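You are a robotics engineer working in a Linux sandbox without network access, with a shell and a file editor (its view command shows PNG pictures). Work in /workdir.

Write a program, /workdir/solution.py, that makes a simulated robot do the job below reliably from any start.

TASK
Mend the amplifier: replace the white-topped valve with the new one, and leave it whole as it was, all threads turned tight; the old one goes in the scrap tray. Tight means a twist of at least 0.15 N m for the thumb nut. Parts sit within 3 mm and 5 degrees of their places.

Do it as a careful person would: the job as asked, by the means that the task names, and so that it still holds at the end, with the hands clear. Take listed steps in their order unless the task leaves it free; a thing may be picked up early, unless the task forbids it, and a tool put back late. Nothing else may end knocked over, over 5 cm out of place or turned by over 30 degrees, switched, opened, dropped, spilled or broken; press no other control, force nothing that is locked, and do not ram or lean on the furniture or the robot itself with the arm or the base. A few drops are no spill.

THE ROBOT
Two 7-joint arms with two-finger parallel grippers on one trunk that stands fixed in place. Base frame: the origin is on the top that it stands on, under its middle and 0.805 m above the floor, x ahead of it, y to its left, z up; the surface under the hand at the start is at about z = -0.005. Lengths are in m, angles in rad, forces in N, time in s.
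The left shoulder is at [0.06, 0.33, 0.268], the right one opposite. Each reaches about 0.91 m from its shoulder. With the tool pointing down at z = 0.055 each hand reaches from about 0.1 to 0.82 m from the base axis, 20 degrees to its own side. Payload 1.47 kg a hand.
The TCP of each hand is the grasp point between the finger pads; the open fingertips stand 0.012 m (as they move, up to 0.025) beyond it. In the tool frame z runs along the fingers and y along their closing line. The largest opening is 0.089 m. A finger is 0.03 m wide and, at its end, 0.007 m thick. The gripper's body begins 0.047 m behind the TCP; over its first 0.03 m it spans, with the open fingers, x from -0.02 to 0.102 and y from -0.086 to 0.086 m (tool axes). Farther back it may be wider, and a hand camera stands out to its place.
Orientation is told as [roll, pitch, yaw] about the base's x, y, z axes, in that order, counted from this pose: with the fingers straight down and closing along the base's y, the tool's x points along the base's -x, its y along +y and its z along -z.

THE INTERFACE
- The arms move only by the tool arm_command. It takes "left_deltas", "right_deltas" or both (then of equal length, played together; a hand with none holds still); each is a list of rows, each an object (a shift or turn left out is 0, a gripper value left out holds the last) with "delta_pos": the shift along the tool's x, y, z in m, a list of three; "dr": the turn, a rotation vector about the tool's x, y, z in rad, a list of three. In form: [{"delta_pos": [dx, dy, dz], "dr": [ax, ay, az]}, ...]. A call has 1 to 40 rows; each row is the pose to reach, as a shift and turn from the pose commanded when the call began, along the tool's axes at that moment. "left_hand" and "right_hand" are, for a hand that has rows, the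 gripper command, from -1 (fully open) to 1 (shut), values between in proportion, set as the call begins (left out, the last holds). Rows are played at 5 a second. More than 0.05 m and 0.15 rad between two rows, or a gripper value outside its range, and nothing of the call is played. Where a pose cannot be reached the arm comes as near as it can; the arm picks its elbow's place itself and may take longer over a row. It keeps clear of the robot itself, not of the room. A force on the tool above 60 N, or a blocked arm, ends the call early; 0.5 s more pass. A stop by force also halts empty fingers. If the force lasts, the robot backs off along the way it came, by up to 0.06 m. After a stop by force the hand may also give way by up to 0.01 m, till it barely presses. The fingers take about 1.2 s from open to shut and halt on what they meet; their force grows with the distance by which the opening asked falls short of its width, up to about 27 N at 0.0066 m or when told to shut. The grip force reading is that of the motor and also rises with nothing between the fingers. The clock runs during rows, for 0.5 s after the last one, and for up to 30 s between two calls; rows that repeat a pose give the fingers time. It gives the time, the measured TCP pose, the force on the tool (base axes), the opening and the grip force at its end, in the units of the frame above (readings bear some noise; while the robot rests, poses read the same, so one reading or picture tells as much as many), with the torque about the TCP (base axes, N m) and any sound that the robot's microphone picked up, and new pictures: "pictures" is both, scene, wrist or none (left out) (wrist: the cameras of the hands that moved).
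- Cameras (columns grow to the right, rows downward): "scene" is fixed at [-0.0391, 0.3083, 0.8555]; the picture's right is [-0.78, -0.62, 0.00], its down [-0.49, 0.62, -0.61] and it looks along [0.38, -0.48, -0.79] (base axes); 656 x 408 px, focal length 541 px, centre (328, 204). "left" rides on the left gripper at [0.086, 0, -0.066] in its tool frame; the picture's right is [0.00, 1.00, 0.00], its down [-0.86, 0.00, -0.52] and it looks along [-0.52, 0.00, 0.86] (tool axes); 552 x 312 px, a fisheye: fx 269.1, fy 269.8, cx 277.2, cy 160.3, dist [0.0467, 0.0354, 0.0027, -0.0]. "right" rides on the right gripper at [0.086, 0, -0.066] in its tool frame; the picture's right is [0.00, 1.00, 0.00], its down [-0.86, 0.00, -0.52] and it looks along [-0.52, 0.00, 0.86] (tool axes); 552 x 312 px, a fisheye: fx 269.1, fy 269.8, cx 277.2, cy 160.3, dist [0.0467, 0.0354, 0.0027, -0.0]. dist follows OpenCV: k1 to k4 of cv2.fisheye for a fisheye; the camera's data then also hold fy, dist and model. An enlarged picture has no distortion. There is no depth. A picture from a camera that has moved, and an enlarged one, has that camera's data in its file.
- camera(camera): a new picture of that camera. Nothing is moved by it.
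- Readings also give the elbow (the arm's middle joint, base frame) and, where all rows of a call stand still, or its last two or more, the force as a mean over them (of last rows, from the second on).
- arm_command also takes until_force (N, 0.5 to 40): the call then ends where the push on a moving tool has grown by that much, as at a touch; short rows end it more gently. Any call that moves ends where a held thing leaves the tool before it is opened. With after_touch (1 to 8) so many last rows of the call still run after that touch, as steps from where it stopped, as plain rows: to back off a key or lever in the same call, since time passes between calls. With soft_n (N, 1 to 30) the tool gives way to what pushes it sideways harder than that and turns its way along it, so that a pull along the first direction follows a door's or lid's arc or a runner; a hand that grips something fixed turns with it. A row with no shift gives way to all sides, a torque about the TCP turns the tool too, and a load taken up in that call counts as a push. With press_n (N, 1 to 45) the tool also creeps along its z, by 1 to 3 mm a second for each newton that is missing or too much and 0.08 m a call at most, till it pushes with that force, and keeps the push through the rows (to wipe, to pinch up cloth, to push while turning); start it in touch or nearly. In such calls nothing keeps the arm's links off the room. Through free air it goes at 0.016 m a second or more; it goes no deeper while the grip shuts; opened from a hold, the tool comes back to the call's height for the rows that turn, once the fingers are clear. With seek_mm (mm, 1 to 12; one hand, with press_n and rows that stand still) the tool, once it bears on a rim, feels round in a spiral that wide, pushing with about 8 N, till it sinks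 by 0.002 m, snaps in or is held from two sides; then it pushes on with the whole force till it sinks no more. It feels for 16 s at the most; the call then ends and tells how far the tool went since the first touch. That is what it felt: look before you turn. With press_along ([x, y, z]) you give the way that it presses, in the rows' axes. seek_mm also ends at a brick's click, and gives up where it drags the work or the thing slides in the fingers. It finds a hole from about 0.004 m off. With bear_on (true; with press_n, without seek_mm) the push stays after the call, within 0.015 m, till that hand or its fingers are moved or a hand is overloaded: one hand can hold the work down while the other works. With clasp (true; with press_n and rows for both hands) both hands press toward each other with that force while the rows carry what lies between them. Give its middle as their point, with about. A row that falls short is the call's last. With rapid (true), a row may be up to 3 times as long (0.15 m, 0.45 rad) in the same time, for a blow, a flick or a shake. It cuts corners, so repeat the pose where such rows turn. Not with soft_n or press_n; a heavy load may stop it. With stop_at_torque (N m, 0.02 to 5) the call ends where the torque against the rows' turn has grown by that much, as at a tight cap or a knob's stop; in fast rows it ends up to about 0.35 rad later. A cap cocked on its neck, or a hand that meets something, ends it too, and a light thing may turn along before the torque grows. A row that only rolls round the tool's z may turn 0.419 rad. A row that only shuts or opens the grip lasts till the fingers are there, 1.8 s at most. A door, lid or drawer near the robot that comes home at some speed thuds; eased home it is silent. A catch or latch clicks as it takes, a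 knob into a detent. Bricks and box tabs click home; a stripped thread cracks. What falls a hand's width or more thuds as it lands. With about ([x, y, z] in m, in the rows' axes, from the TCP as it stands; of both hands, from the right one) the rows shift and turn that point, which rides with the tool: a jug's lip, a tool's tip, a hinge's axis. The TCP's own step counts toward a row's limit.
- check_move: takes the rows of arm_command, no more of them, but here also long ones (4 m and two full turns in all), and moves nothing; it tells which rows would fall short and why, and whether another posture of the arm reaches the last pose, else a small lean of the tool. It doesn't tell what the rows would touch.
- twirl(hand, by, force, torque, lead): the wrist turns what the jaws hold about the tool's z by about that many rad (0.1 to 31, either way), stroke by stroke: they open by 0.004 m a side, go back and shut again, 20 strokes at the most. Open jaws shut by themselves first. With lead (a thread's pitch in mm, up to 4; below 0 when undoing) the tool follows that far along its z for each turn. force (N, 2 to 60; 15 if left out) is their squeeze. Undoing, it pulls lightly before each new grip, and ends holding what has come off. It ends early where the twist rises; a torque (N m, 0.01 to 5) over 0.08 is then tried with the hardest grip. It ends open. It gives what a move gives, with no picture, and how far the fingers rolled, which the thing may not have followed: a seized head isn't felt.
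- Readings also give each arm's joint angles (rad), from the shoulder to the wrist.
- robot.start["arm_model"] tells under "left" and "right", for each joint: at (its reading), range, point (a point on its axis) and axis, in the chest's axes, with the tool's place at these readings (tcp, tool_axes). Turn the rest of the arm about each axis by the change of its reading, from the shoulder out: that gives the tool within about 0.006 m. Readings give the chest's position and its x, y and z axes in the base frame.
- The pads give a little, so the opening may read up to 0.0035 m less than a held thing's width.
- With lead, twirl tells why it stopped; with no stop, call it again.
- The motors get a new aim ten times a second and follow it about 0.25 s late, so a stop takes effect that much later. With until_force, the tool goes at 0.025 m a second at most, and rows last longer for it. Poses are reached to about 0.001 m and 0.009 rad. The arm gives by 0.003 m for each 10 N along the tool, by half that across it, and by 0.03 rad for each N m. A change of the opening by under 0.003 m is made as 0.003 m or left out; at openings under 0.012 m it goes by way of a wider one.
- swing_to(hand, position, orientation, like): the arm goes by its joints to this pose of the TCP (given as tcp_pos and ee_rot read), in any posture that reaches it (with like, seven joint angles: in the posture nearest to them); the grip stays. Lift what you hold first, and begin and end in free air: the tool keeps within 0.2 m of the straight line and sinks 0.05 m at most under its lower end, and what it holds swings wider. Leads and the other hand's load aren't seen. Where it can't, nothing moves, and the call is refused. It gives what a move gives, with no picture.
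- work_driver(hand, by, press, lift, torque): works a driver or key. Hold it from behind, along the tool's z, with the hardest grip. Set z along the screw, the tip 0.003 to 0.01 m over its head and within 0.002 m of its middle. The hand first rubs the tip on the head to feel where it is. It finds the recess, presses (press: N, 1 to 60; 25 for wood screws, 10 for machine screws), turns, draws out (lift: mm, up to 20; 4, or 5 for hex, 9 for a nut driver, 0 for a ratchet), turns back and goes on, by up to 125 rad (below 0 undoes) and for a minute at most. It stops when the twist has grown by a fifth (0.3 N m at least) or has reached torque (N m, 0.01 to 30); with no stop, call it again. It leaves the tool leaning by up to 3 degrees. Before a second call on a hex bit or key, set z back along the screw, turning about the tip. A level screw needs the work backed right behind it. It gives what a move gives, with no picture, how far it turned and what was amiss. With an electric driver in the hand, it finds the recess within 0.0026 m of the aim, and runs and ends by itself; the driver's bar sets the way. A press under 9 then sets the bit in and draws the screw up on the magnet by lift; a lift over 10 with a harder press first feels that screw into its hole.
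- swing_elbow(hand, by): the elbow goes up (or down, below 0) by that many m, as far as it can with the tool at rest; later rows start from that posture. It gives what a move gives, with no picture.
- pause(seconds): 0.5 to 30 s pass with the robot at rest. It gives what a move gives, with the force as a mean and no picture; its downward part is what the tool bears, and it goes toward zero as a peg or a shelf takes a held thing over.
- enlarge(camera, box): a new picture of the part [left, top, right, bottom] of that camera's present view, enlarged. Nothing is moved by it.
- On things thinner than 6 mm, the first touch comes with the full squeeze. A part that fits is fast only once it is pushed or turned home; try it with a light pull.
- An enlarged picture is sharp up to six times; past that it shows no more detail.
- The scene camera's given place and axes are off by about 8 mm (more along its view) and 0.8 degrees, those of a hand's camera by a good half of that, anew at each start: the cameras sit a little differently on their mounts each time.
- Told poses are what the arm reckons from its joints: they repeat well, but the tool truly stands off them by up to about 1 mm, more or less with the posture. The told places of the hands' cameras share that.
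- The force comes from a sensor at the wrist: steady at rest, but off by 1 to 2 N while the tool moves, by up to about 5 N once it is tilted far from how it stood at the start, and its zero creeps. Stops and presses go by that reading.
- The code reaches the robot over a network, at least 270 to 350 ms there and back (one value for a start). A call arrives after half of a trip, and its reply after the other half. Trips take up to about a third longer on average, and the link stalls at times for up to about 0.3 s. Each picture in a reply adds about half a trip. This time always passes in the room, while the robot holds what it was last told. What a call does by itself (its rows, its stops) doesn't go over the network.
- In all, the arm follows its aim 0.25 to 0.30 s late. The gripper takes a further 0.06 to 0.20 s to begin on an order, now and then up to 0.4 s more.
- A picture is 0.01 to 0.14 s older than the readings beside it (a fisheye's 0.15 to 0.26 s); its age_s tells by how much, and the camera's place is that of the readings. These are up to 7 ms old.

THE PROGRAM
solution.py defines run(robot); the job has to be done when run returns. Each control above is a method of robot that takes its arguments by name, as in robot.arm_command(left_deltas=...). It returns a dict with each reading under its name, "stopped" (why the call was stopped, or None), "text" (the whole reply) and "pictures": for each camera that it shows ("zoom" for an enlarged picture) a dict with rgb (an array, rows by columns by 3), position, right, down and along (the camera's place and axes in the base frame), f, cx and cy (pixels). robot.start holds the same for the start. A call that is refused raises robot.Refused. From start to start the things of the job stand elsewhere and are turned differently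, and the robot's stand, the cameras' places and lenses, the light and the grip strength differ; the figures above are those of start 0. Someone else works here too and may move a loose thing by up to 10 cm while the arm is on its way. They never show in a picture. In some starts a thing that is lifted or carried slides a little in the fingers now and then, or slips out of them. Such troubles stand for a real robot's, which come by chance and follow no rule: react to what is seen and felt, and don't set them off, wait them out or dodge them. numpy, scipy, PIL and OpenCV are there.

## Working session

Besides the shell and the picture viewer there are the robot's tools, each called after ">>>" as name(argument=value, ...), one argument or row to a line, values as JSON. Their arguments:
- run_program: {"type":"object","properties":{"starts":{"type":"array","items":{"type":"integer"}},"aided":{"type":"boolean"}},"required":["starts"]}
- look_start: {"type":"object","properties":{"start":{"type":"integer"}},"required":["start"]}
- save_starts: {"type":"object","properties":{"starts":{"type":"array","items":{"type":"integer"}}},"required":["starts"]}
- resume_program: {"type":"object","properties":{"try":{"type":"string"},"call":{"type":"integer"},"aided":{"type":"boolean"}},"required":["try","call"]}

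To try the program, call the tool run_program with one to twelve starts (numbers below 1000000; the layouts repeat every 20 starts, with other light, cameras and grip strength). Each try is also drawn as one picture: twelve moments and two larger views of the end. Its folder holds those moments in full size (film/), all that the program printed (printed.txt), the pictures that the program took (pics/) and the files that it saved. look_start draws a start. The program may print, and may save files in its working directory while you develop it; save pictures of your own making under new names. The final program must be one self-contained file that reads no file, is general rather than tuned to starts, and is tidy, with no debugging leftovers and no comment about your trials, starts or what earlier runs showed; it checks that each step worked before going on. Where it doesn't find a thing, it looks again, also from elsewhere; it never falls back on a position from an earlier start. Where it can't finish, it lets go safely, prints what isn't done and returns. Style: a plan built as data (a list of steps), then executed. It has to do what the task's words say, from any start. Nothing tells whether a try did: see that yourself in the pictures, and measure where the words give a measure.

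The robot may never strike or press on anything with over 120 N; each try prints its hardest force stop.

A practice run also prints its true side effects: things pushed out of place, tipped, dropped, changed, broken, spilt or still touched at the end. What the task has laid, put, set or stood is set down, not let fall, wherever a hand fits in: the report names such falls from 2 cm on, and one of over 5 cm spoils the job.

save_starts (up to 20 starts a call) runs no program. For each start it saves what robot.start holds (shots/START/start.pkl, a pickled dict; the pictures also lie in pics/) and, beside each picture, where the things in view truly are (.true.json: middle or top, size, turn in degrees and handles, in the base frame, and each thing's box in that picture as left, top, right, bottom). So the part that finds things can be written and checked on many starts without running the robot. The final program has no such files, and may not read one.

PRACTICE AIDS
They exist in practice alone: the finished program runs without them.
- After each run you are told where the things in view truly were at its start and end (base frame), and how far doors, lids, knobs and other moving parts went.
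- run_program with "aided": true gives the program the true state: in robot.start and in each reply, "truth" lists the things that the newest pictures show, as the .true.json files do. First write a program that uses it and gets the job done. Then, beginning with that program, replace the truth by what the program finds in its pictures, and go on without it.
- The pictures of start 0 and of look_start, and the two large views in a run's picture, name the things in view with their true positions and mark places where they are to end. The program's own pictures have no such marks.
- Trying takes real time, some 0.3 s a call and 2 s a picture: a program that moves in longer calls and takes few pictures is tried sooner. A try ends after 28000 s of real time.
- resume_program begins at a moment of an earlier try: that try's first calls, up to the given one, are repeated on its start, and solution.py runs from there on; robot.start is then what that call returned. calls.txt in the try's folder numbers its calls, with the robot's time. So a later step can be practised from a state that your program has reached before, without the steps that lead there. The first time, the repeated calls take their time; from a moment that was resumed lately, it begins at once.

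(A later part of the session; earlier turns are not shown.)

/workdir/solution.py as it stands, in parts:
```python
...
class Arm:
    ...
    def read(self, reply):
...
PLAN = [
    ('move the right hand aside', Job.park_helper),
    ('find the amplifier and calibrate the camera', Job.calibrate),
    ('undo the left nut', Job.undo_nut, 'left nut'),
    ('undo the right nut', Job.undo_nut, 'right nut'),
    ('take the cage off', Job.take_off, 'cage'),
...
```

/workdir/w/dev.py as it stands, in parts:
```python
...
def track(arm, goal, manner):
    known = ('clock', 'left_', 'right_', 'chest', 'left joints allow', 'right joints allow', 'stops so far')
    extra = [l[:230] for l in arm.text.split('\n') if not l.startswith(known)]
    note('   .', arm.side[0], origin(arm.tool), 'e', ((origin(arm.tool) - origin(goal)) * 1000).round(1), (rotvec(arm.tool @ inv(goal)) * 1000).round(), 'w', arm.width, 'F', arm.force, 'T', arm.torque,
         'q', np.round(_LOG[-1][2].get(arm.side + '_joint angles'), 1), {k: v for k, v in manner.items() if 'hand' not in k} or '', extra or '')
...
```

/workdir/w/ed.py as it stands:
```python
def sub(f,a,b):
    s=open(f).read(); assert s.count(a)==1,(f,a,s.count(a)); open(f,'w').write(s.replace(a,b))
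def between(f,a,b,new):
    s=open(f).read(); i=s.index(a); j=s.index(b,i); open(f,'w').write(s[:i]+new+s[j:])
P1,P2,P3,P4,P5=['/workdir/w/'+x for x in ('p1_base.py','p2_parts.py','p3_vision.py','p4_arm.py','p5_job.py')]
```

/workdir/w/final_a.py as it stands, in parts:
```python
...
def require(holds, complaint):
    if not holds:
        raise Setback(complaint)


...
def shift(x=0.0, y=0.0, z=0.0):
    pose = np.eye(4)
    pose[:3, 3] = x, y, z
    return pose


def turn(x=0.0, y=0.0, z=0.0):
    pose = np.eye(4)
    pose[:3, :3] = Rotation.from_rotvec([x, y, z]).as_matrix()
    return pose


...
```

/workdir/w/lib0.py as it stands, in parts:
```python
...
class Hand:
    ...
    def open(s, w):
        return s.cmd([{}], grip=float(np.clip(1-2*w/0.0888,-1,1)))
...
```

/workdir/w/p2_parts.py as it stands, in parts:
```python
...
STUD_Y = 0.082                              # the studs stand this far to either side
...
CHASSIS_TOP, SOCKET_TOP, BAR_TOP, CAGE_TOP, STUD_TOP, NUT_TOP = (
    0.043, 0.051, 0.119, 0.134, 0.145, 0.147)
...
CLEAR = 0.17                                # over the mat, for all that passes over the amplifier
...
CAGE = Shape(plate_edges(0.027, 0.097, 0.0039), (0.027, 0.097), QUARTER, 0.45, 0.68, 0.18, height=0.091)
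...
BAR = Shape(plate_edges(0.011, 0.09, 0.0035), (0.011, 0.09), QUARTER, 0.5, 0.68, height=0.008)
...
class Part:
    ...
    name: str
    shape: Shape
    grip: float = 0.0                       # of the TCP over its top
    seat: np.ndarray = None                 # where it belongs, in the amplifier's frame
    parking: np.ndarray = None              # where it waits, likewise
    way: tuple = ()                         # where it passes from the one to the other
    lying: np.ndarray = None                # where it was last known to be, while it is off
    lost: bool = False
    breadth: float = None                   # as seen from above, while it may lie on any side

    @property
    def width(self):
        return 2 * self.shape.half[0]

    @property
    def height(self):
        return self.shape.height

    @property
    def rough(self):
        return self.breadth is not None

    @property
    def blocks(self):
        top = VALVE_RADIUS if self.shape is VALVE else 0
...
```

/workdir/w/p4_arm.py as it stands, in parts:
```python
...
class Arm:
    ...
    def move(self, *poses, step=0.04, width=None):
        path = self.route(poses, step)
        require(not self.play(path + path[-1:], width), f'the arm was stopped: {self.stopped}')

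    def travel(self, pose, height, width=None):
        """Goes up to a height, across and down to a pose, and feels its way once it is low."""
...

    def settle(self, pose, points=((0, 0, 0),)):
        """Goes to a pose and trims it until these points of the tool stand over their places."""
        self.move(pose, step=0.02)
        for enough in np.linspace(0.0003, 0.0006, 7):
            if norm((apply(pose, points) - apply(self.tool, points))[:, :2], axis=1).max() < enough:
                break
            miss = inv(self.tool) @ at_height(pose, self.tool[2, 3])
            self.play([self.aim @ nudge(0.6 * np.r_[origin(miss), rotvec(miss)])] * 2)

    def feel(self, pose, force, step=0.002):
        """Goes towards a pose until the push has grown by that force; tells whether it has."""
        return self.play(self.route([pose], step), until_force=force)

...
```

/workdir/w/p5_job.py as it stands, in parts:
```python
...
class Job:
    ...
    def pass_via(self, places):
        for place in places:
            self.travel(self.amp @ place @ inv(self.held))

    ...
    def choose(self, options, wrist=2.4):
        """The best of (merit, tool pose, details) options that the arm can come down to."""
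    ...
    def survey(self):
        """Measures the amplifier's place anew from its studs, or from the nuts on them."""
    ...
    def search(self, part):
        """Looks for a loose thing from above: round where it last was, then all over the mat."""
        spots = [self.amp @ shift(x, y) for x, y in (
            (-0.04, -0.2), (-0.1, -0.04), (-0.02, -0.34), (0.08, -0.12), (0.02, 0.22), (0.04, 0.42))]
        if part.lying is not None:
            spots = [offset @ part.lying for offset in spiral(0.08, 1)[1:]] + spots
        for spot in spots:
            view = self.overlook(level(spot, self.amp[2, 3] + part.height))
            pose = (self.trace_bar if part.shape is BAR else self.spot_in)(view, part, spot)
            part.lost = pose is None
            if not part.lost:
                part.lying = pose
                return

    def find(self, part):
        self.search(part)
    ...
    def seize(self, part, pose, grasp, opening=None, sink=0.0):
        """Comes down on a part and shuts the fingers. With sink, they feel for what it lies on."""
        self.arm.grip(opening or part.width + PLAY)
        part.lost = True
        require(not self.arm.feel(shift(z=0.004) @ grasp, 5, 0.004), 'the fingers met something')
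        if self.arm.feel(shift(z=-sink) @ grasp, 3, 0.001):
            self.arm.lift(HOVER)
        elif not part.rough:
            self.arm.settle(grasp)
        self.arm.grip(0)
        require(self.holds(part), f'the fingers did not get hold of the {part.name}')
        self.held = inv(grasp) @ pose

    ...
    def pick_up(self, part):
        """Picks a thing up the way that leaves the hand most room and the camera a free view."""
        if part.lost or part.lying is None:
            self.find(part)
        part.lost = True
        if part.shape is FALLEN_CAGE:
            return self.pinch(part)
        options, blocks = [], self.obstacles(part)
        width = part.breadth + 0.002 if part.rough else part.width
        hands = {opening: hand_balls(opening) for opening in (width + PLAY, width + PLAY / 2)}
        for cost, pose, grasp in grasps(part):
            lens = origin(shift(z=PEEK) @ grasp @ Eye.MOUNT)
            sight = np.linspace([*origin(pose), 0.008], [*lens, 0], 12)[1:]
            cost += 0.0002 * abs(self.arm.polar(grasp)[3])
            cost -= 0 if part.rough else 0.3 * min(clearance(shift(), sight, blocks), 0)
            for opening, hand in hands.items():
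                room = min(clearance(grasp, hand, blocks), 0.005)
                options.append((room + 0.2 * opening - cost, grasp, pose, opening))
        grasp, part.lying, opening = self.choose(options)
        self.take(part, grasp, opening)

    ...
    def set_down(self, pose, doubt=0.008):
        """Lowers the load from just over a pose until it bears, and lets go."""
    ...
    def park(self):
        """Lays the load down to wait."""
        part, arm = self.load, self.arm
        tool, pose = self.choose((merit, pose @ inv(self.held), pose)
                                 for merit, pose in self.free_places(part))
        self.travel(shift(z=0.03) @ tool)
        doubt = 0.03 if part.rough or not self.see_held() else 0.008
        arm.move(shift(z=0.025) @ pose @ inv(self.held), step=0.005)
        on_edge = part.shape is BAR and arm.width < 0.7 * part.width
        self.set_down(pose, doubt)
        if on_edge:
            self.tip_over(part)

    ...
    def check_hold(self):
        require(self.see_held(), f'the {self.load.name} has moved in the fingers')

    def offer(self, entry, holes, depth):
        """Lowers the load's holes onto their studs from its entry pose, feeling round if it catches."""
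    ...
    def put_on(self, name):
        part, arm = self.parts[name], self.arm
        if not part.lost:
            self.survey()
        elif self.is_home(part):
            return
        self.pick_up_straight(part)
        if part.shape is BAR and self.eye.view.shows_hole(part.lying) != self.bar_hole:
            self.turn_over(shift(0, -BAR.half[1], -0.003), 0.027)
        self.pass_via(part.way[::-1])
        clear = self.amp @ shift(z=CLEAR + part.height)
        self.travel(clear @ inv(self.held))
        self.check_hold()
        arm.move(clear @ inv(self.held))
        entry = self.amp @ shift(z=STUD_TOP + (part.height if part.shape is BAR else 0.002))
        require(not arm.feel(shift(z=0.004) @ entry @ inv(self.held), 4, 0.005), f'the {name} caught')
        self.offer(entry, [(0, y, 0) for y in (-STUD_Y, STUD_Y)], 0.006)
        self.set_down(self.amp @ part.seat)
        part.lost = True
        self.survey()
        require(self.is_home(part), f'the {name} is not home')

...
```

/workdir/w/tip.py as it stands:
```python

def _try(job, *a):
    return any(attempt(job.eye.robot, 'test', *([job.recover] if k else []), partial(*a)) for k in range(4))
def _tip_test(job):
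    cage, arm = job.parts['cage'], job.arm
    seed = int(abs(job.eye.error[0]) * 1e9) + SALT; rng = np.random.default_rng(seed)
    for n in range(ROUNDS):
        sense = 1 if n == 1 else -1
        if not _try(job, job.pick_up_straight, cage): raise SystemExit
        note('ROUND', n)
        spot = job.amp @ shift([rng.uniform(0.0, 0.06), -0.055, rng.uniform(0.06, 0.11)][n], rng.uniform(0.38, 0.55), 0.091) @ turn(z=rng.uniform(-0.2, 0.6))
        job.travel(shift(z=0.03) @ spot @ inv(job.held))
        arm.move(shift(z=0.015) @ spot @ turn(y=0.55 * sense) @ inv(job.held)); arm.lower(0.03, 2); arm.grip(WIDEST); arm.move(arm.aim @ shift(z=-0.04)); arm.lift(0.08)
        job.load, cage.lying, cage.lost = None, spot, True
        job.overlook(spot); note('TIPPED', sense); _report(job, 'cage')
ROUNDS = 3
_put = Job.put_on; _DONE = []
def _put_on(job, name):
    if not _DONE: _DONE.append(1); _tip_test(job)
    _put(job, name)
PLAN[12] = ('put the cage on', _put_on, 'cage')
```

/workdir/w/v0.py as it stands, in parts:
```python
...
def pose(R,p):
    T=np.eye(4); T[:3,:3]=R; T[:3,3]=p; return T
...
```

>>> resume_program(
  try="042_start267",
  call=177,
  aided=true,
)

```text
start 267: the program ran to its end; ended at 692 s after 95 calls; force stops 0; side effects: none; picture: runs/043_start267/film.png
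truly, at the start (base frame, m): valve cage middle [0.323, 0.1, 0.093], turned -85.0 degrees; preamp valve middle [0.319, 0.144, 0.077], turned -85.0 degrees; mains valve middle [0.327, 0.056, 0.081], turned -85.0 degrees; new valve middle [0.379, -0.086, 0.015], turned 50.0 degrees; thumb nut middle [0.316, 0.182, 0.146], turned 163.0 degrees; thumb nut middle [0.33, 0.018, 0.147], turned -146.0 degrees; white-topped valve middle [0.323, 0.1, 0.084], turned -85.0 degrees; scrap tray top [0.214, -0.071, 0.009], turned 164.0 degrees; amplifier middle [0.353, 0.103, 0.077], turned -85.0 degrees; amplifier leaflet middle [0.585, 0.009, 0.139], turned -92.0 degrees; scrap tray middle [0.214, -0.071, 0.017], turned 164.0 degrees; amplifier board middle [0.309, 0.089, 0.01], turned -85.0 degrees; felt polishing block middle [0.296, -0.344, 0.014], turned -85.0 degrees; open wax tin middle [0.456, -0.33, 0.006], turned 95.0 degrees; bench tuner switch middle [0.505, 0.392, 0.04], turned to -0.0 degrees (shut 0.0, open 50.0)
truly, at the end (base frame, m): keeper bar middle [0.323, 0.1, 0.12], turned -85.0 degrees; valve cage middle [0.323, 0.1, 0.093], turned 95.0 degrees; preamp valve middle [0.319, 0.144, 0.077], turned -85.0 degrees; mains valve middle [0.327, 0.056, 0.081], turned -85.0 degrees; new valve middle [0.38, -0.084, 0.015], turned 50.0 degrees; thumb nut middle [0.39, 0.367, 0.011], turned -121.0 degrees; thumb nut middle [0.393, 0.326, 0.011], turned 150.0 degrees; white-topped valve middle [0.323, 0.1, 0.084], turned -85.0 degrees; scrap tray top [0.214, -0.071, 0.009], turned 164.0 degrees; amplifier middle [0.353, 0.103, 0.077], turned -85.0 degrees; amplifier board middle [0.309, 0.089, 0.01], turned -85.0 degrees; scrap tray middle [0.214, -0.071, 0.017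], turned 164.0 degrees; amplifier leaflet middle [0.585, 0.009, 0.139], turned -92.0 degrees; felt polishing block middle [0.296, -0.344, 0.014], turned -85.0 degrees
truly, parts that move: bench tuner switch turns from 0 (shut) to 50 (open) degrees: -0 at the start, -0 to -0 on the way, -0 at the end; battery tester test button slides from 0 (shut) to 4 (open) mm: -0 at the start, -0 to -0 on the way, -0 at the end; cloths drawer slides from 0 (shut) to 336 (open) mm: 26.6 at the start, 26.6 to 26.6 on the way, 26.6 at the end; height gauge switch turns from 0 (shut) to 50 (open) degrees: -0 at the start, -0 to -0 on the way, -0 at the end; strings drawer slides from 0 (shut) to 336 (open) mm: 0 at the start, 0 to 0 on the way, 0 at the end; height gauge slider slides from 0 (shut) to 58 (open) mm: 0 at the start, 0 to 0 on the way, 0 at the end
calls 272 clock 691.8 wall 405 cpu 145
```

```bash
cd /workdir/w && python3 - <<'E'
from ed import *
sub(P2,'''    breadth: float = None                   # as seen from above, while it may lie on any side

''','''    breadth: float = None                   # as seen from above, while it may lie on any side
    swapped: bool = False                   # whether its frame has come to lie in it end for end

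    def locate(self, pose):
        """Notes a new pose for it; it is taken to have turned by less than a quarter."""
        self.swapped ^= self.lying is not None and pose[:3, 1] @ self.lying[:3, 1] < 0
        self.lying = pose

''')
sub(P5,'''            if not part.lost:
                part.lying = pose
                return

    def find''','''            if not part.lost:
                return part.locate(pose)

    def find''')
sub(P5,'''        grasp, part.lying, opening = self.choose(options)
''','''        grasp, pose, opening = self.choose(options)
        part.locate(pose)
''')
between(P5,'        self.pass_via(part.way[::-1])','        part.lost = True\n        self.survey()','''        swap = turn(z=np.pi * part.swapped)
        self.pass_via(place @ swap for place in part.way[::-1])
        clear = self.amp @ shift(z=CLEAR + part.height) @ swap
        self.travel(clear @ inv(self.held))
        self.check_hold()
        arm.move(clear @ inv(self.held))
        entry = self.amp @ shift(z=STUD_TOP + (part.height if part.shape is BAR else 0.002)) @ swap
        require(not arm.feel(shift(z=0.004) @ entry @ inv(self.held), 4, 0.005), f'the {name} caught')
        self.offer(entry, [(0, y, 0) for y in (-STUD_Y, STUD_Y)], 0.006)
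        self.set_down(self.amp @ part.seat @ swap)
''')
E
grep -n "amp \[" ../runs/03[67]_*/notes.txt ../runs/041_*/notes.txt 2>/dev/null | awk -F'[][]' '{print $4, $5}' | awk '{b=atan2($2-0.33,$1-0.06); printf "%.1f\n", 1.5708+$4-b}' | sort | uniq -c; cat truth.txt | head -5 | cut -c1-200
```

```text
    119 2.1
     17 2.2
     39 2.3
     93 2.4
     93 2.5
--- 0
   amplifier [0.339, 0.062, 0.076] [0.25, 0.14, 0.145] -90.0 0 [0.004, 0.149]
   amplifier board [0.293, 0.052, 0.009] [0.74, 0.26, 0.029] -90.0 0 [-0.005, 0.024]
   amplifier leaflet [0.543, -0.048, 0.138] [0.42, 0.145, 0.287] -94.0 0 [-0.005, 0.282]
   bench tuner switch [0.518, 0.335, 0.039] None None None None
```

```bash
cd /workdir/w && python3 - <<'E'
s=open('tip.py').read().replace('ROUNDS = 3','ROUNDS = 1').replace('rng.uniform(0.0, 0.06)','rng.uniform(0.04, 0.08)')
s+='''def _bar_on(job, name):
    if not _BAR: _BAR.append(1); job.parts['bar'].swapped ^= True
    _put(job, name)
_BAR = []
PLAN[11] = ('put the bar on', _bar_on, 'bar')
'''
open('tip2.py','w').write(s)
E
python3 build.py skip="(6,7,8,9,10)" stop="set the right nut on" && cat tip2.py >> ../solution.py
```

```text
1685 lines
```

>>> run_program(
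  starts=[321,262,267,270],
  aided=true,
)

```text
start 321: the program ran to its end; ended at 782 s after 368 calls; force stops 0; side effects: nut was pushed out of place; picture: runs/044_start321/film.png
truly, at the start (base frame, m): valve cage middle [0.335, 0.024, 0.093], turned -96.0 degrees; preamp valve middle [0.34, 0.068, 0.077], turned -96.0 degrees; mains valve middle [0.33, -0.02, 0.081], turned -96.0 degrees; new valve middle [0.298, -0.14, 0.015], turned 52.0 degrees; thumb nut middle [0.344, 0.105, 0.145], turned -96.0 degrees; thumb nut middle [0.326, -0.058, 0.145], turned -96.0 degrees; white-topped valve middle [0.335, 0.024, 0.084], turned -96.0 degrees; scrap tray top [0.316, -0.281, 0.008], turned -96.0 degrees; fret rubber middle [0.541, -0.271, 0.488], turned -93.0 degrees; fret file middle [0.585, -0.023, 0.483], turned -109.0 degrees; guitar slide middle [0.613, 0.114, 0.505], turned -97.0 degrees; amplifier middle [0.365, 0.02, 0.077], turned -96.0 degrees; guitar slide middle [0.673, 0.107, 0.505], turned -98.0 degrees; guitar slide middle [0.678, 0.165, 0.505], turned -96.0 degrees; scrap tray middle [0.316, -0.281, 0.017], turned -96.0 degrees; amplifier leaflet middle [0.55, -0.135, 0.139], turned -103.0 degrees
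truly, at the end (base frame, m): keeper bar middle [0.336, 0.024, 0.119], turned 84.0 degrees; valve cage middle [0.336, 0.024, 0.093], turned -96.0 degrees; preamp valve middle [0.34, 0.067, 0.077], turned -96.0 degrees; mains valve middle [0.33, -0.02, 0.081], turned -96.0 degrees; new valve middle [0.298, -0.14, 0.015], turned 52.0 degrees; thumb nut middle [0.453, 0.273, 0.011], turned -124.0 degrees; thumb nut middle [0.449, 0.232, 0.011], turned -107.0 degrees; white-topped valve middle [0.335, 0.024, 0.084], turned -96.0 degrees; scrap tray top [0.316, -0.281, 0.008], turned -96.0 degrees; amplifier middle [0.365, 0.02, 0.077], turned -96.0 degrees; amplifier board middle [0.319, 0.016, 0.01], turned -96.0 degrees; amplifier leaflet middle [0.55, -0.135, 0.139], turned -103.0 degrees; scrap tray middle [0.316, -0.281, 0.017], turned -96.0 degrees; felt polishing block middle [0.221, -0.406, 0.013], turned -96.0 degrees; fret rubber middle [0.541, -0.271, 0.488], turned -93.0 degrees; open wax tin middle [0.38, -0.424, 0.005], turned -96.0 degrees
truly, parts that move: bench tuner switch turns from 0 (shut) to 50 (open) degrees: -0 at the start, -0 to -0 on the way, -0 at the end; battery tester test button slides from 0 (shut) to 4 (open) mm: -0 at the start, -0 to -0 on the way, -0 at the end; height gauge switch turns from 0 (shut) to 50 (open) degrees: -0 at the start, -0 to -0 on the way, -0 at the end; strings drawer slides from 0 (shut) to 336 (open) mm: 0 at the start, 0 to 0 on the way, 0 at the end; height gauge slider slides from 0 (shut) to 58 (open) mm: 0 at the start, 0 to 0 on the way, 0 at the end
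calls 368 clock 781.5 wall 956 cpu 48

start 262: the program ran to its end; ended at 825 s after 379 calls; force stops 0; side effects: none; picture: runs/044_start262/film.png
truly, at the start (base frame, m): valve cage middle [0.299, 0.121, 0.092], turned -92.0 degrees; new valve middle [0.318, -0.04, 0.014], turned 82.0 degrees; thumb nut middle [0.302, 0.203, 0.144], turned -92.0 degrees; thumb nut middle [0.297, 0.04, 0.145], turned 117.0 degrees; scrap tray top [0.234, -0.164, 0.008], turned -94.0 degrees; amplifier middle [0.329, 0.121, 0.076], turned -92.0 degrees; guitar slide middle [0.631, 0.413, 0.505], turned -89.0 degrees; bench tuner switch middle [0.514, 0.391, 0.039], turned to -0.0 degrees (shut 0.0, open 50.0); amplifier board middle [0.284, 0.112, 0.009], turned -92.0 degrees; amplifier leaflet middle [0.528, 0.008, 0.138], turned -96.0 degrees; battery tester test button middle [0.541, 0.537, 0.036], slid to -0.0 (shut 0.0, open 0.004); scrap tray middle [0.234, -0.164, 0.016], turned -94.0 degrees
truly, at the end (base frame, m): keeper bar middle [0.3, 0.122, 0.119], turned 89.0 degrees; valve cage middle [0.3, 0.122, 0.092], turned -92.0 degrees; new valve middle [0.318, -0.037, 0.014], turned 82.0 degrees; thumb nut middle [0.395, 0.378, 0.01], turned -124.0 degrees; thumb nut middle [0.394, 0.338, 0.01], turned -50.0 degrees; scrap tray top [0.234, -0.164, 0.008], turned -94.0 degrees; amplifier middle [0.329, 0.121, 0.076], turned -92.0 degrees; amplifier board middle [0.284, 0.112, 0.009], turned -92.0 degrees; amplifier leaflet middle [0.528, 0.008, 0.138], turned -96.0 degrees; scrap tray middle [0.234, -0.164, 0.016], turned -94.0 degrees
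truly, parts that move: bench tuner switch turns from 0 (shut) to 50 (open) degrees: -0 at the start, -0 to -0 on the way, -0 at the end; battery tester test button slides from 0 (shut) to 4 (open) mm: -0 at the start, -0 to -0 on the way, -0 at the end; cloths drawer slides from 0 (shut) to 336 (open) mm: 34.8 at the start, 34.8 to 34.8 on the way, 34.8 at the end; height gauge switch turns from 0 (shut) to 50 (open) degrees: -0 at the start, -0 to -0 on the way, -0 at the end; strings drawer slides from 0 (shut) to 336 (open) mm: 0 at the start, 0 to 0 on the way, 0 at the end; height gauge slider slides from 0 (shut) to 58 (open) mm: 0 at the start, 0 to 0 on the way, 0 at the end
Setback while trying to put the bar on: the fingers met something
calls 379 clock 824.3 wall 1014 cpu 47

start 267: the program ran to its end; ended at 808 s after 373 calls; force stops 0; side effects: none; picture: runs/044_start267/film.png
truly, at the start (base frame, m): valve cage middle [0.323, 0.1, 0.093], turned -85.0 degrees; preamp valve middle [0.319, 0.144, 0.077], turned -85.0 degrees; mains valve middle [0.327, 0.056, 0.081], turned -85.0 degrees; new valve middle [0.379, -0.086, 0.015], turned 50.0 degrees; thumb nut middle [0.316, 0.182, 0.146], turned 163.0 degrees; thumb nut middle [0.33, 0.018, 0.147], turned -146.0 degrees; white-topped valve middle [0.323, 0.1, 0.084], turned -85.0 degrees; scrap tray top [0.214, -0.071, 0.009], turned 164.0 degrees; amplifier middle [0.353, 0.103, 0.077], turned -85.0 degrees; amplifier leaflet middle [0.585, 0.009, 0.139], turned -92.0 degrees; scrap tray middle [0.214, -0.071, 0.017], turned 164.0 degrees; amplifier board middle [0.309, 0.089, 0.01], turned -85.0 degrees; felt polishing block middle [0.296, -0.344, 0.014], turned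 -85.0 degrees; open wax tin middle [0.456, -0.33, 0.006], turned 95.0 degrees; bench tuner switch middle [0.505, 0.392, 0.04], turned to -0.0 degrees (shut 0.0, open 50.0)
truly, at the end (base frame, m): keeper bar middle [0.323, 0.101, 0.12], turned 95.0 degrees; valve cage middle [0.323, 0.1, 0.093], turned -85.0 degrees; preamp valve middle [0.319, 0.144, 0.077], turned -85.0 degrees; mains valve middle [0.327, 0.056, 0.081], turned -85.0 degrees; new valve middle [0.381, -0.084, 0.015], turned 50.0 degrees; thumb nut middle [0.39, 0.367, 0.011], turned -124.0 degrees; thumb nut middle [0.394, 0.326, 0.011], turned 141.0 degrees; white-topped valve middle [0.323, 0.1, 0.084], turned -85.0 degrees; scrap tray top [0.214, -0.071, 0.009], turned 164.0 degrees; amplifier middle [0.353, 0.103, 0.077], turned -85.0 degrees; amplifier board middle [0.309, 0.089, 0.01], turned -85.0 degrees; scrap tray middle [0.214, -0.071, 0.017], turned 164.0 degrees; amplifier leaflet middle [0.585, 0.009, 0.139], turned -92.0 degrees; felt polishing block middle [0.296, -0.344, 0.014], turned -85.0 degrees
truly, parts that move: bench tuner switch turns from 0 (shut) to 50 (open) degrees: -0 at the start, -0 to -0 on the way, -0 at the end; battery tester test button slides from 0 (shut) to 4 (open) mm: -0 at the start, -0 to -0 on the way, -0 at the end; cloths drawer slides from 0 (shut) to 336 (open) mm: 26.6 at the start, 26.6 to 26.6 on the way, 26.6 at the end; height gauge switch turns from 0 (shut) to 50 (open) degrees: -0 at the start, -0 to -0 on the way, -0 at the end; strings drawer slides from 0 (shut) to 336 (open) mm: 0 at the start, 0 to 0 on the way, 0 at the end; height gauge slider slides from 0 (shut) to 58 (open) mm: 0 at the start, 0 to 0 on the way, 0 at the end
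Setback while trying to take the cage off: what was held slipped out
calls 373 clock 807.6 wall 992 cpu 62

start 270: the program ran to its end; ended at 885 s after 396 calls; force stops 0; side effects: none; picture: runs/044_start270/film.png
truly, at the start (base frame, m): valve cage middle [0.341, 0.165, 0.092], turned -89.0 degrees; preamp valve middle [0.34, 0.209, 0.075], turned -89.0 degrees; mains valve middle [0.341, 0.121, 0.08], turned -89.0 degrees; new valve middle [0.253, 0.064, 0.014], turned 84.0 degrees; thumb nut middle [0.339, 0.247, 0.144], turned -89.0 degrees; thumb nut middle [0.342, 0.083, 0.144], turned -89.0 degrees; white-topped valve middle [0.341, 0.165, 0.082], turned -89.0 degrees; scrap tray top [0.303, -0.125, 0.007], turned -111.0 degrees; punch stand middle [0.671, -0.197, 0.5], turned 82.0 degrees; amplifier leaflet middle [0.607, 0.038, 0.138], turned -89.0 degrees; scrap tray middle [0.303, -0.125, 0.016], turned -111.0 degrees; amplifier middle [0.371, 0.165, 0.076], turned -89.0 degrees; open wax tin middle [0.443, -0.274, 0.004], turned -89.0 degrees
truly, at the end (base frame, m): keeper bar middle [0.34, 0.164, 0.118], turned 91.0 degrees; valve cage middle [0.34, 0.164, 0.092], turned -89.0 degrees; preamp valve middle [0.34, 0.208, 0.075], turned -89.0 degrees; mains valve middle [0.341, 0.12, 0.08], turned -89.0 degrees; new valve middle [0.253, 0.067, 0.014], turned 84.0 degrees; thumb nut middle [0.426, 0.424, 0.01], turned -128.0 degrees; thumb nut middle [0.427, 0.385, 0.01], turned -105.0 degrees; white-topped valve middle [0.34, 0.164, 0.082], turned -89.0 degrees; scrap tray top [0.302, -0.125, 0.007], turned -111.0 degrees; amplifier middle [0.37, 0.165, 0.076], turned -89.0 degrees; amplifier board middle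 [0.326, 0.154, 0.009], turned -89.0 degrees; amplifier leaflet middle [0.607, 0.038, 0.138], turned -89.0 degrees; scrap tray middle [0.302, -0.125, 0.016], turned -111.0 degrees; bench tuner switch middle [0.543, 0.443, 0.039], turned to -0.0 degrees (shut 0.0, open 50.0)
truly, parts that move: bench tuner switch turns from 0 (shut) to 50 (open) degrees: -0 at the start, -0 to -0 on the way, -0 at the end; battery tester test button slides from 0 (shut) to 4 (open) mm: -0 at the start, -0 to -0 on the way, -0 at the end; cloths drawer slides from 0 (shut) to 336 (open) mm: 30.5 at the start, 30.5 to 30.5 on the way, 30.5 at the end; height gauge switch turns from 0 (shut) to 50 (open) degrees: -0 at the start, -0 to -0 on the way, -0 at the end; height gauge slider slides from 0 (shut) to 58 (open) mm: 0 at the start, 0 to 0 on the way, 0 at the end; coil meter range dial turns from 0 (shut) to 140 (open) degrees: 134.3 at the start, 134.3 to 134.3 on the way, 134.3 at the end
Setback while trying to put the cage on: the arm was stopped: stopped in row 11 (left hand): the arm was blocked; the commanded pose is now the measured one
Setback while trying to put the cage on: the cage is not where it was
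calls 396 clock 884.3 wall 1083 cpu 63
```

```bash
cd /workdir && grep -E "ROUND|TIPPED|DROP|pinch|SETBACK" runs/044_start321/notes.txt | cut -c1-130; python3 - <<'E'
import pickle
L=pickle.load(open('runs/044_start321/log.pkl','rb'))
last={}
for n,k,r in L:
    for t in r.get('truth') or []:
        if 'nut' in t['name'] and 'thumb' not in t['name']:
            key=(t['name'],tuple(t['centre']),t.get('yaw'))
            if key not in last: print(r['n'],key,t.get('size'))
            last[key]=1
E
grep -n -B4 -A3 "arm was blocked" runs/044_start270/notes.txt | sed -e 's/ T \[[^]]*\]//' -e 's/  */ /g' | cut -c1-300 | head -12;  grep -B8 "SETBACK" runs/044_start262/notes.txt | sed -e 's/ T \[[^]]*\]//' -e 's/  */ /g' | cut -c1-200
```

```text
[260 551.9] ROUND 0
[270 578.7] TIPPED -1
[271 578.7] DROP cage amp frame [0.087 0.551 0.018] -69.0 tilt 90 [-0.005, 0.049]
[290 621.6] pinch 0.0 0.2338
[316 675.5] pinch 0.0 0.225
82 ('nut blank', (0.532, 0.565, 0.001), -96.0) [0.055, 0.011, 0.012]
267 ('nut blank', (0.551, 0.575, 0.001), -50.0) [0.055, 0.011, 0.012]
341-[302 671.1] chose 0.006 [0.4914 0.8195 0.0491 0.7701 1.1506 0.0217]
342-[303 678.4] . l [0.3955 0.6893 0.1724] e [ 0.2 -0.1 -0.7] [-1. 4. 3.] w 0.0504 F [ 0.1 0.5 -4. ] q [-2.1 -1.4 1.8 2.5 1.1 0.2 0.6] 
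343-[304 683.2] . l [0.3958 0.6887 0.079 ] e [ 0.5 -0.7 -0.1] [-1. 3. 3.] w 0.0504 F [ 0.2 0.3 -4.1] q [-2.2 -1.5 2. 2.4 1.2 0. 0.7] {'until_force': 6} 
344-[306 685.9] . l [0.3961 0.6885 0.074 ] e [ 0.8 -0.9 -0.1] [-1. 3. 1.] w 0.0504 F [ 0. 0.4 -3.9] q [-2.3 -1.5 2.1 2.4 1.2 0. 0.7] 
345:[307 687.9] . l [0.3948 0.6884 0.0689] e [-0.5 -1. 34.8] [-7. -9. 10.] w 0.0504 F [ 0.2 0.5 -4. ] q [-2.3 -1.5 2.1 2.4 1.2 0. 0.7] {'until_force': 3} ['the left forearm leant on something, up to 81 N', 'hardest press of base, trunk or arm so far: 80 N', 'stopped in row 7 (left hand): the arm was
346-[309 689.8] . l [0.395 0.6883 0.0686] e [ 0.2 -0.1 -0.3] [-1. -1. -1.] w 0.054 F [ 0. 0.6 -2.1] q [-2.3 -1.5 2.1 2.4 1.2 0. 0.7] ['the left forearm leant on something, up to 19 N', 'hardest press of base, trunk or arm so far: 80 N']
347:[310 692.9] . l [0.3942 0.6643 0.0853] e [-1.3 3.2 4. ] [ 2. -10. 4.] w 0.054 F [ 0. 0.6 -0.7] q [-2.1 -1.5 2. 2.5 1.2 0.1 0.8] ['the left forearm leant on something, up to 39 N', 'hardest press of base, trunk or arm so far: 80 N', 'stopped in row 11 (left hand): the arm was blocked; the command
348:[310 692.9] SETBACK put the cage on the arm was stopped: stopped in row 11 (left hand): the arm was blocked; the commanded pose is now the measured one
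349-[312 695.6] . l [0.3943 0.6643 0.0854] e [0.1 0. 0.1] [ 0. -0. 1.] w 0.064 F [ 0.1 0.8 -0.6] q [-2.1 -1.5 2. 2.5 1.2 0.1 0.8] ['the left forearm leant on something, up to 6 N', 'hardest press of base, trunk or arm so far: 80 N']
350-[313 700.6] . l [0.3941 0.6645 0.1837] e [-0.1 0.2 -0. ] [-2. 0. 1.] w 0.064 F [ 0.1 0.7 -0.6] q [-2. -1.4 1.7 2.6 1. 0.3 0.6] {'until_force': 11.4} ['the left forearm leant on something, up to 5 N', 'hardest press of base, trunk or arm so far: 80 N']
351-[315 710.2] . l [0.3424 0.1641 0.2733] e [ 0.9 0.2 -0.5] [-3. -2. 2.] w 0.064 F [-0.1 0.2 -0.1] q [-0.4 -0.7 0.7 2.4 0.5 1.4 -1.5] ['hardest press of base, trunk or arm so far: 80 N']
[202 454.0] check every row is in reach
[202 454.0] chose 0.0121 [ 0.2987 0.4545 0.0295 -0.4807 0. 0. ]
[203 460.6] . l [0.3278 0.4614 0.1433] e [-0.3 0.3 0.5] [-0. -2. 2.] w 0.0561 F [ 0.4 0.4 -0.2] q [-0.1 -0.5 -0.4 2.8 -0.2 0.9 -0.3] ['head pan, tilt: [0.066, 1.105]']
[204 464.3] . l [0.328 0.4612 0.0739] e [-0.1 0.1 -0.6] [-0. -2. 1.] w 0.0561 F [ 0.1 0.2 -0.4] q [-0.1 -0.3 -0.4 2.8 -0.2 0.6 -0.3] {'until_force': 6} ['head pan, tilt: [0.066, 1.105]']
[206 465.6] see (0.011, 0.09) 1.0 [ 0.01 -0.14 0.3 ] [-0. -0. -0.] [0.3283 0.4611 0.0118]
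[207 468.4] . l [0.3284 0.4612 0.065 ] e [0.1 0.1 0.2] [-0. -2. 1.] w 0.0561 F [ 0.4 0.3 -0.5] q [-0. -0.3 -0.5 2.8 -0.2 0.6 -0.3] ['head pan, tilt: [0.066, 1.105]']
[208 469.9] . l [0.3284 0.4611 0.0651] e [ 0.1 -0. 0.3] [-0. -2. 1.] w 0.0359 F [ 0.2 0.2 -0.4] q [-0. -0.3 -0.5 2.8 -0.2 0.6 -0.3] ['head pan, tilt: [0.066, 1.105]']
[209 472.6] . l [0.3285 0.4616 0.036 ] e [0.2 0.5 2.2] [-0. -2. 2.] w 0.0359 F [0.2 0.2 0. ] q [-0. -0.1 -0.5 2.9 -0.2 0.4 -0.4] {'until_force': 5} ['head pan, tilt: [0.066, 1.105]', "stopped in row 8
[209 472.6] SETBACK put the bar on the fingers met something
```

```bash
cd /workdir && python3 - <<'E'
import pickle,glob,numpy as np
np.set_printoptions(precision=2,suppress=True)
for d in sorted(glob.glob('runs/04[1234]_*')):
    try: L=pickle.load(open(d+'/log.pkl','rb'))
    except Exception: continue
    R=[r for n,k,r in L if n=='arm_command']
    lo=min(R,key=lambda r:r['left_elbow'][2])
    print(d[5:],lo['n'],'elbow',np.array(lo['left_elbow']),'tcp',np.array(lo['left_tcp_pos']),np.array(lo['left_ee_rot']),np.array(lo['left_joint angles']))
L=pickle.load(open('runs/044_start270/log.pkl','rb'))
for n,k,r in L:
    if n in('arm_command','swing_to') and 245<r['n']<306 and r['n']%3==0 or r['n'] in(300,301,303): 
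        if 'left_elbow' in r: print(r['n'],n[:5],np.array(r['left_elbow']),np.array(r['left_tcp_pos']),np.array(r['left_ee_rot']),np.array(r['left_joint angles']))
E
grep -B3 -A8 "SETBACK" runs/044_start262/notes.txt | sed -e 's/  */ /g' | cut -c1-420 | sed -n '3p;5,12p' | cut -c1-420
```

```text
041_start227 239 elbow [-0.02  0.58  0.41] tcp [0.33 0.35 0.03] [0.01 1.02 1.66] [ 1.06 -0.99 -1.97  2.63 -0.21  0.85 -2.04]
041_start303 231 elbow [0.06 0.59 0.41] tcp [0.39 0.37 0.03] [0.   1.04 1.52] [ 1.4  -0.99 -2.06  2.33 -0.07  1.   -2.13]
041_start304 248 elbow [0.05 0.59 0.41] tcp [0.37 0.39 0.03] [0.01 1.03 1.47] [ 1.37 -0.98 -2.06  2.31 -0.11  1.08 -2.16]
041_start306 230 elbow [-0.01  0.58  0.41] tcp [0.32 0.3  0.03] [0.01 1.07 1.63] [ 1.13 -0.99 -2.    2.73 -0.15  0.75 -2.08]
041_start311 233 elbow [-0.02  0.59  0.39] tcp [0.32 0.29 0.03] [0.01 1.05 1.65] [ 1.1  -1.05 -2.01  2.74 -0.27  0.72 -1.97]
041_start312 256 elbow [0.07 0.58 0.42] tcp [0.38 0.36 0.03] [0.01 1.03 1.47] [ 1.42 -0.94 -2.06  2.35 -0.05  1.02 -2.17]
041_start313 255 elbow [0.01 0.59 0.4 ] tcp [0.34 0.37 0.03] [-0.    1.04  1.45] [ 1.21 -1.04 -2.    2.42 -0.24  1.09 -2.1 ]
041_start314 249 elbow [-0.    0.57  0.43] tcp [0.32 0.3  0.03] [-0.01  1.02  1.65] [ 1.12 -0.92 -1.97  2.77 -0.08  0.69 -2.11]
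041_start315 248 elbow [0.08 0.6  0.39] tcp [0.37 0.25 0.02] [0.   1.08 1.54] [ 1.46 -1.07 -2.03  2.61 -0.08  0.65 -2.03]
041_start316 254 elbow [-0.02  0.59  0.4 ] tcp [0.33 0.32 0.03] [0.01 1.03 1.64] [ 1.09 -1.05 -1.98  2.67 -0.26  0.8  -1.98]
041_start321 252 elbow [0.09 0.59 0.4 ] tcp [0.38 0.27 0.03] [0.01 1.04 1.46] [ 1.5  -1.02 -2.    2.52 -0.08  0.77 -2.03]
041_start341 247 elbow [0.09 0.59 0.4 ] tcp [0.38 0.27 0.03] [0.01 1.04 1.46] [ 1.51 -1.02 -2.    2.52 -0.07  0.77 -2.04]
042_start262 1 elbow [0.03 0.53 0.49] tcp [0.37 0.28 0.33] [0. 0. 0.] [ 1.25 -0.86 -0.69  2.23 -0.51  1.63 -2.42]
042_start267 174 elbow [-0.19  0.35  0.43] tcp [0.3  0.48 0.11] [-0.55 -0.    1.86] [-0.11 -1.04 -1.2   3.16 -1.42  0.5  -1.22]
042_start269 334 elbow [0.24 0.12 0.39] tcp [0.37 0.61 0.05] [ 0.02  1.15 -1.51] [-2.09 -1.1   1.86  2.62 -0.93  0.16  2.55]
042_start315 337 elbow [-0.07  0.57  0.39] tcp [0.44 0.47 0.08] [-0.55  0.    1.51] [ 0.9  -1.13 -1.65  2.7  -1.73  0.64 -1.04]
042_start321 280 elbow [0.22 0.12 0.42] tcp [0.46 0.54 0.05] [-0.01  1.16 -1.7 ] [-2.03 -0.98  1.97  2.46 -0.92  0.37  2.5 ]
042_start341 140 elbow [0.16 0.29 0.55] tcp [0.45 0.23 0.03] [ 0.   -0.01  1.46] [ 0.53  0.18 -0.27  2.5   0.07  0.47 -1.48]
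043_start267 180 elbow [-0.17  0.42  0.44] tcp [0.36 0.52 0.19] [-0.55 -0.    1.86] [ 0.2  -1.06 -0.96  2.87 -1.07  0.7  -1.2 ]
044_start262 337 elbow [0.26 0.21 0.46] tcp [0.38 0.64 0.05] [ 0.    1.15 -1.59] [-2.4  -0.8   2.    2.5  -1.64  0.42  2.99]
044_start267 277 elbow [-0.18  0.4   0.42] tcp [0.32 0.58 0.2 ] [-0.55 -0.01  1.67] [ 0.1  -1.09 -1.07  2.78 -0.85  0.74 -1.76]
044_start270 310 elbow [0.25 0.1  0.27] tcp [0.39 0.66 0.09] [ 0.05  1.15 -1.5 ] [-2.12 -1.5   2.01  2.49  1.18  0.14  0.76]
044_start321 325 elbow [0.18 0.06 0.32] tcp [0.46 0.54 0.05] [ 0.    1.15 -1.68] [-1.84 -1.33  1.99  2.54  0.2   0.21  1.67]
246 arm_c [-0.05  0.28  0.54] [0.34 0.16 0.18] [ 0.   -0.01 -1.55] [-0.13 -0.54  0.62  2.6   0.36  1.02  1.82]
249 arm_c [-0.03  0.29  0.55] [0.34 0.16 0.14] [-0.01 -0.01 -1.55] [-0.14 -0.46  0.66  2.66  0.38  0.89  1.82]
252 swing [-0.03  0.38  0.55] [0.34 0.16 0.27] [-0.    0.    1.58] [ 0.54 -0.52 -0.    2.39 -0.    1.27 -1.02]
264 arm_c [0.15 0.39 0.54] [0.32 0.73 0.12] [-0.    0.01 -3.12] [-0.29  0.23 -0.73  2.16  0.23  0.81 -1.14]
267 arm_c [0.17 0.4  0.53] [0.32 0.73 0.08] [-0.    0.01 -3.12] [-0.33  0.31 -0.68  2.19  0.31  0.72 -1.2 ]
270 arm_c [0.17 0.4  0.53] [0.32 0.73 0.08] [-0.    0.01 -3.12] [-0.34  0.32 -0.68  2.18  0.31  0.72 -1.2 ]
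273 arm_c [0.16 0.4  0.54] [0.32 0.73 0.11] [-0.01  0.   -3.13] [-0.3   0.26 -0.71  2.17  0.23  0.79 -1.15]
279 arm_c [-0.05  0.5   0.49] [0.38 0.65 0.08] [-0.55  0.    1.43] [-2.4   0.68  1.35  2.52 -0.45  0.3  -2.46]
282 arm_c [-0.03  0.42  0.54] [0.33 0.65 0.27] [ 0.   -0.01  3.12] [-2.73  0.49  2.05  2.09 -0.45  1.32 -0.52]
285 arm_c [0.04 0.45 0.54] [0.34 0.16 0.2 ] [0.   0.   1.59] [-1.97  0.56  2.56  2.54 -0.33  1.1  -0.74]
297 arm_c [0.26 0.36 0.49] [0.41 0.72 0.08] [ 0.01 -0.45 -0.14] [-3.06 -0.65  1.99  2.13  1.33  1.01  1.13]
301 arm_c [0.27 0.35 0.47] [0.41 0.72 0.09] [ 0.01 -0.45 -0.14] [-2.97 -0.74  1.85  2.12  1.38  1.12  1.14]
303 arm_c [0.26 0.12 0.31] [0.4  0.69 0.17] [-0.01  1.15 -1.56] [-2.15 -1.38  1.78  2.51  1.1   0.17  0.56]
[209 472.6] . l [0.3285 0.4616 0.036 ] e [0.2 0.5 2.2] [-0. -2. 2.] w 0.0359 F [0.2 0.2 0. ] T [-0.04 0.01 0.01] q [-0. -0.1 -0.5 2.9 -0.2 0.4 -0.4] {'until_force': 5} ['head pan, tilt: [0.066, 1.105]', "stopped in row 8 (left hand): the force on the tool changed by as much as was asked; the commanded pose now lies on the row's line, as far along as the tool got"]
[211 475.4] . l [0.3283 0.4615 0.036 ] e [-0.2 -0.1 0. ] [ 0. -0. -1.] w 0.046 F [0.3 0.1 0. ] T [0.01 0.04 0.01] q [-0. -0.1 -0.5 2.9 -0.2 0.4 -0.4] ['head pan, tilt: [0.066, 1.105]']
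[212 482.9] . l [0.3289 0.461 0.1979] e [ 0.4 -0.6 0.1] [ 0. -0. -1.] w 0.046 F [ 0.4 0.2 -0.1] T [-0.03 0.04 0. ] q [-0.1 -0.6 -0.3 2.6 -0.2 1.1 -0.3] {'until_force': 12.0} ['head pan, tilt: [0.066, 1.105]']
[214 489.1] . l [0.2981 0.1214 0.2037] e [-1.1 -0.3 0.2] [ 2. -0. -4.] w 0.0884 F [ 0.1 0.1 -0.2] T [ 0. 0. -0.01] q [ 0.7 -0.5 0. 2.6 0. 1.1 -0.9] ['head pan, tilt: [0.066, 1.105]']
[215 489.1] see (0.011, 0.09) 0.3104 [ 3.76 1.75 -2.01] [ 0. -0. -37.] [0.303 0.1234 0.1205]
[216 493.7] . l [0.2833 0.48 0.2733] e [-0.1 0.9 -0.2] [-1. 3. -4.] w 0.0884 F [0.5 0.2 0. ] T [-0.02 0.06 -0.01] q [-0. -0.8 -0.4 2.5 -0.3 1.4 -0.6] ['head pan, tilt: [0.066, 1.105]']
[218 495.9] . l [0.2725 0.4878 0.2738] e [-0.5 0.4 0.3] [ 0. 4. -5.] w 0.0884 F [ 0.3 0. -0.5] T [-0.01 0.05 0. ] q [-0.1 -0.8 -0.4 2.5 -0.3 1.4 -0.6] ['head pan, tilt: [0.066, 1.105]']
[220 498.3] . l [0.2367 0.5274 0.2735] e [-0.1 0.2 0. ] [-2. 0. 1.] w 0.0884 F [ 0.2 0. -0.3] T [0.01 0.02 0. ] q [-0.2 -0.9 -0.5 2.5 -0.4 1.4 -0.5] ['head pan, tilt: [0.066, 1.105]']
[222 500.9] . l [0.3006 0.4601 0.2735] e [ 0.5 -0. 0. ] [2. 4. 1.] w 0.0884 F [ 0.2 0.3 -0.2] T [-0.05 0.03 0. ] q [ 0. -0.8 -0.4 2.5 -0.3 1.4 -0.6] ['head pan, tilt: [0.066, 1.105]']
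```

```bash
cd /workdir/w && python3 - <<'E'
from ed import *
sub(P4,'''    def settle(self, pose, points''','''    def raise_elbow(self):
        with suppress(self.robot.Refused):
            self.read(self.robot.swing_elbow(hand=self.side, by=0.25))
            track(self, self.aim, {'elbow': 1})  #D
            require(not self.stopped, f'the arm was stopped: {self.stopped}')

    def settle(self, pose, points''')
sub(P5,'''        self.travel(shift(z=0.03) @ tool)
        doubt = ''','''        if part.shape is CAGE and part.rough:           # the forearm will lie low over the amplifier
            self.travel(shift(z=0.17) @ tool)
            arm.raise_elbow()
        self.travel(shift(z=0.03) @ tool)
        doubt = ''')
E
python3 build.py run="044_start270:put the cage:282:cage" stop="set the right nut on"
```

```text
resume 044_start270 call 282 625.8
1694 lines
```

>>> resume_program(
  try="044_start270",
  call=282,
  aided=true,
)

```text
start 270: the program ran to its end; ended at 787 s after 74 calls; force stops 0; side effects: none; picture: runs/045_start270/film.png
truly, at the start (base frame, m): valve cage middle [0.341, 0.165, 0.092], turned -89.0 degrees; preamp valve middle [0.34, 0.209, 0.075], turned -89.0 degrees; mains valve middle [0.341, 0.121, 0.08], turned -89.0 degrees; new valve middle [0.253, 0.064, 0.014], turned 84.0 degrees; thumb nut middle [0.339, 0.247, 0.144], turned -89.0 degrees; thumb nut middle [0.342, 0.083, 0.144], turned -89.0 degrees; white-topped valve middle [0.341, 0.165, 0.082], turned -89.0 degrees; scrap tray top [0.303, -0.125, 0.007], turned -111.0 degrees; punch stand middle [0.671, -0.197, 0.5], turned 82.0 degrees; amplifier leaflet middle [0.607, 0.038, 0.138], turned -89.0 degrees; scrap tray middle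 [0.303, -0.125, 0.016], turned -111.0 degrees; amplifier middle [0.371, 0.165, 0.076], turned -89.0 degrees; open wax tin middle [0.443, -0.274, 0.004], turned -89.0 degrees
truly, at the end (base frame, m): keeper bar middle [0.34, 0.164, 0.118], turned 91.0 degrees; valve cage middle [0.341, 0.165, 0.092], turned 91.0 degrees; preamp valve middle [0.34, 0.209, 0.075], turned -89.0 degrees; mains valve middle [0.341, 0.121, 0.08], turned -89.0 degrees; new valve middle [0.253, 0.067, 0.014], turned 84.0 degrees; thumb nut middle [0.426, 0.425, 0.01], turned -128.0 degrees; thumb nut middle [0.427, 0.385, 0.01], turned -105.0 degrees; white-topped valve middle [0.34, 0.165, 0.082], turned -89.0 degrees; scrap tray top [0.302, -0.125, 0.007], turned -111.0 degrees; amplifier middle [0.37, 0.165, 0.076], turned -89.0 degrees; amplifier board middle [0.326, 0.154, 0.009], turned -89.0 degrees; amplifier leaflet middle [0.607, 0.038, 0.138], turned -89.0 degrees; scrap tray middle [0.302, -0.125, 0.016], turned -111.0 degrees; bench tuner switch middle [0.543, 0.443, 0.039], turned to -0.0 degrees (shut 0.0, open 50.0)
truly, parts that move: bench tuner switch turns from 0 (shut) to 50 (open) degrees: -0 at the start, -0 to -0 on the way, -0 at the end; battery tester test button slides from 0 (shut) to 4 (open) mm: -0 at the start, -0 to -0 on the way, -0 at the end; cloths drawer slides from 0 (shut) to 336 (open) mm: 30.5 at the start, 30.5 to 30.5 on the way, 30.5 at the end; height gauge switch turns from 0 (shut) to 50 (open) degrees: -0 at the start, -0 to -0 on the way, -0 at the end; height gauge slider slides from 0 (shut) to 58 (open) mm: 0 at the start, 0 to 0 on the way, 0 at the end; coil meter range dial turns from 0 (shut) to 140 (open) degrees: 134.3 at the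 start, 134.3 to 134.3 on the way, 134.3 at the end
calls 356 clock 786.3 wall 176 cpu 24
```

```bash
cd /workdir && grep -B3 -A6 "'elbow'" runs/045_start270/notes.txt | sed -e 's/ T \[[^]]*\]//' -e 's/  */ /g' | cut -c1-260; python3 - <<'E'
import pickle,numpy as np
L=pickle.load(open('runs/045_start270/log.pkl','rb'))
print([(r['n'],round(r['left_elbow'][2],2)) for n,k,r in L if n in('arm_command','swing_elbow')][:30])
E
```

```text
[308 680.5] check every row is in reach
[308 680.5] chose 0.006 [0.4914 0.8195 0.0491 0.7701 1.1506 0.0217]
[309 687.8] . l [0.3962 0.6898 0.2195] e [0.9 0.4 0.4] [-4. -5. 5.] w 0.0504 F [-0.1 0.9 -4. ] q [-2.1 -1.4 1.6 2.5 1. 0.3 0.5] 
[310 690.9] . l [0.3963 0.689 0.2192] e [ 1. -0.4 0.1] [-3. -3. 1.] w 0.0504 F [ 0.1 0.6 -4.1] q [-2. -0.6 1.4 2.5 -1.2 0.4 2.2] {'elbow': 1} ['left hand out of reach, approached as far as the arm can: row 1']
[311 692.8] . l [0.3964 0.6889 0.1736] e [ 1.1 -0.5 0.5] [-2. -1. 1.] w 0.0504 F [ 0.1 0.4 -3.9] q [-2.2 -0.7 1.6 2.5 -1.3 0.3 2.4] 
[312 697.4] . l [0.3973 0.689 0.0795] e [ 2. -0.4 0.4] [-1. -2. 0.] w 0.0504 F [ 0.2 0.7 -3.9] q [-2.4 -1. 1.8 2.4 -1.4 0.1 2.8] {'until_force': 6} 
[314 700.1] . l [0.3972 0.6892 0.074 ] e [ 1.9 -0.2 -0.1] [-3. -1. 1.] w 0.0504 F [-0.1 0.5 -4.1] q [-2.4 -1.1 1.8 2.4 -1.4 0.1 2.8] 
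[315 704.2] . l [0.3971 0.6897 0.0477] e [ 1.8 0.3 13.6] [-3. -1. -1.] w 0.0504 F [ 0. 0.7 -3.7] q [-2.4 -1.1 1.9 2.4 -1.4 0.1 2.9] {'until_force': 3} ["stopped in row 16 (left hand): the force on the tool changed by as much as was asked; the commanded pose no
[317 706.6] . l [0.3967 0.6895 0.0476] e [-0.4 -0.2 -0.1] [ 4. 0. -0.] w 0.054 F [ 0.3 0.5 -0.5] q [-2.4 -1.1 1.9 2.4 -1.4 0.1 2.9] 
[318 709.7] . l [0.3976 0.6616 0.0597] e [ 0. -0.7 -0.3] [2. 0. 1.] w 0.054 F [-0.1 0.5 -0.6] q [-2.3 -1. 1.9 2.4 -1.3 0.2 2.8] 
[(284, 0.54), (286, 0.54), (288, 0.49), (293, 0.51), (294, 0.51), (297, 0.5), (298, 0.49), (299, 0.48), (300, 0.48), (301, 0.48), (302, 0.48), (303, 0.48), (304, 0.46), (305, 0.46), (307, 0.47), (309, 0.32), (310, 0.51), (311, 0.49), (312, 0.41), (314, 0.4), (315, 0.38), (317, 0.38), (318, 0.41), (319, 0.44), (321, 0.55), (322, 0.55), (325, 0.55), (326, 0.55), (327, 0.54), (328, 0.54)]
```

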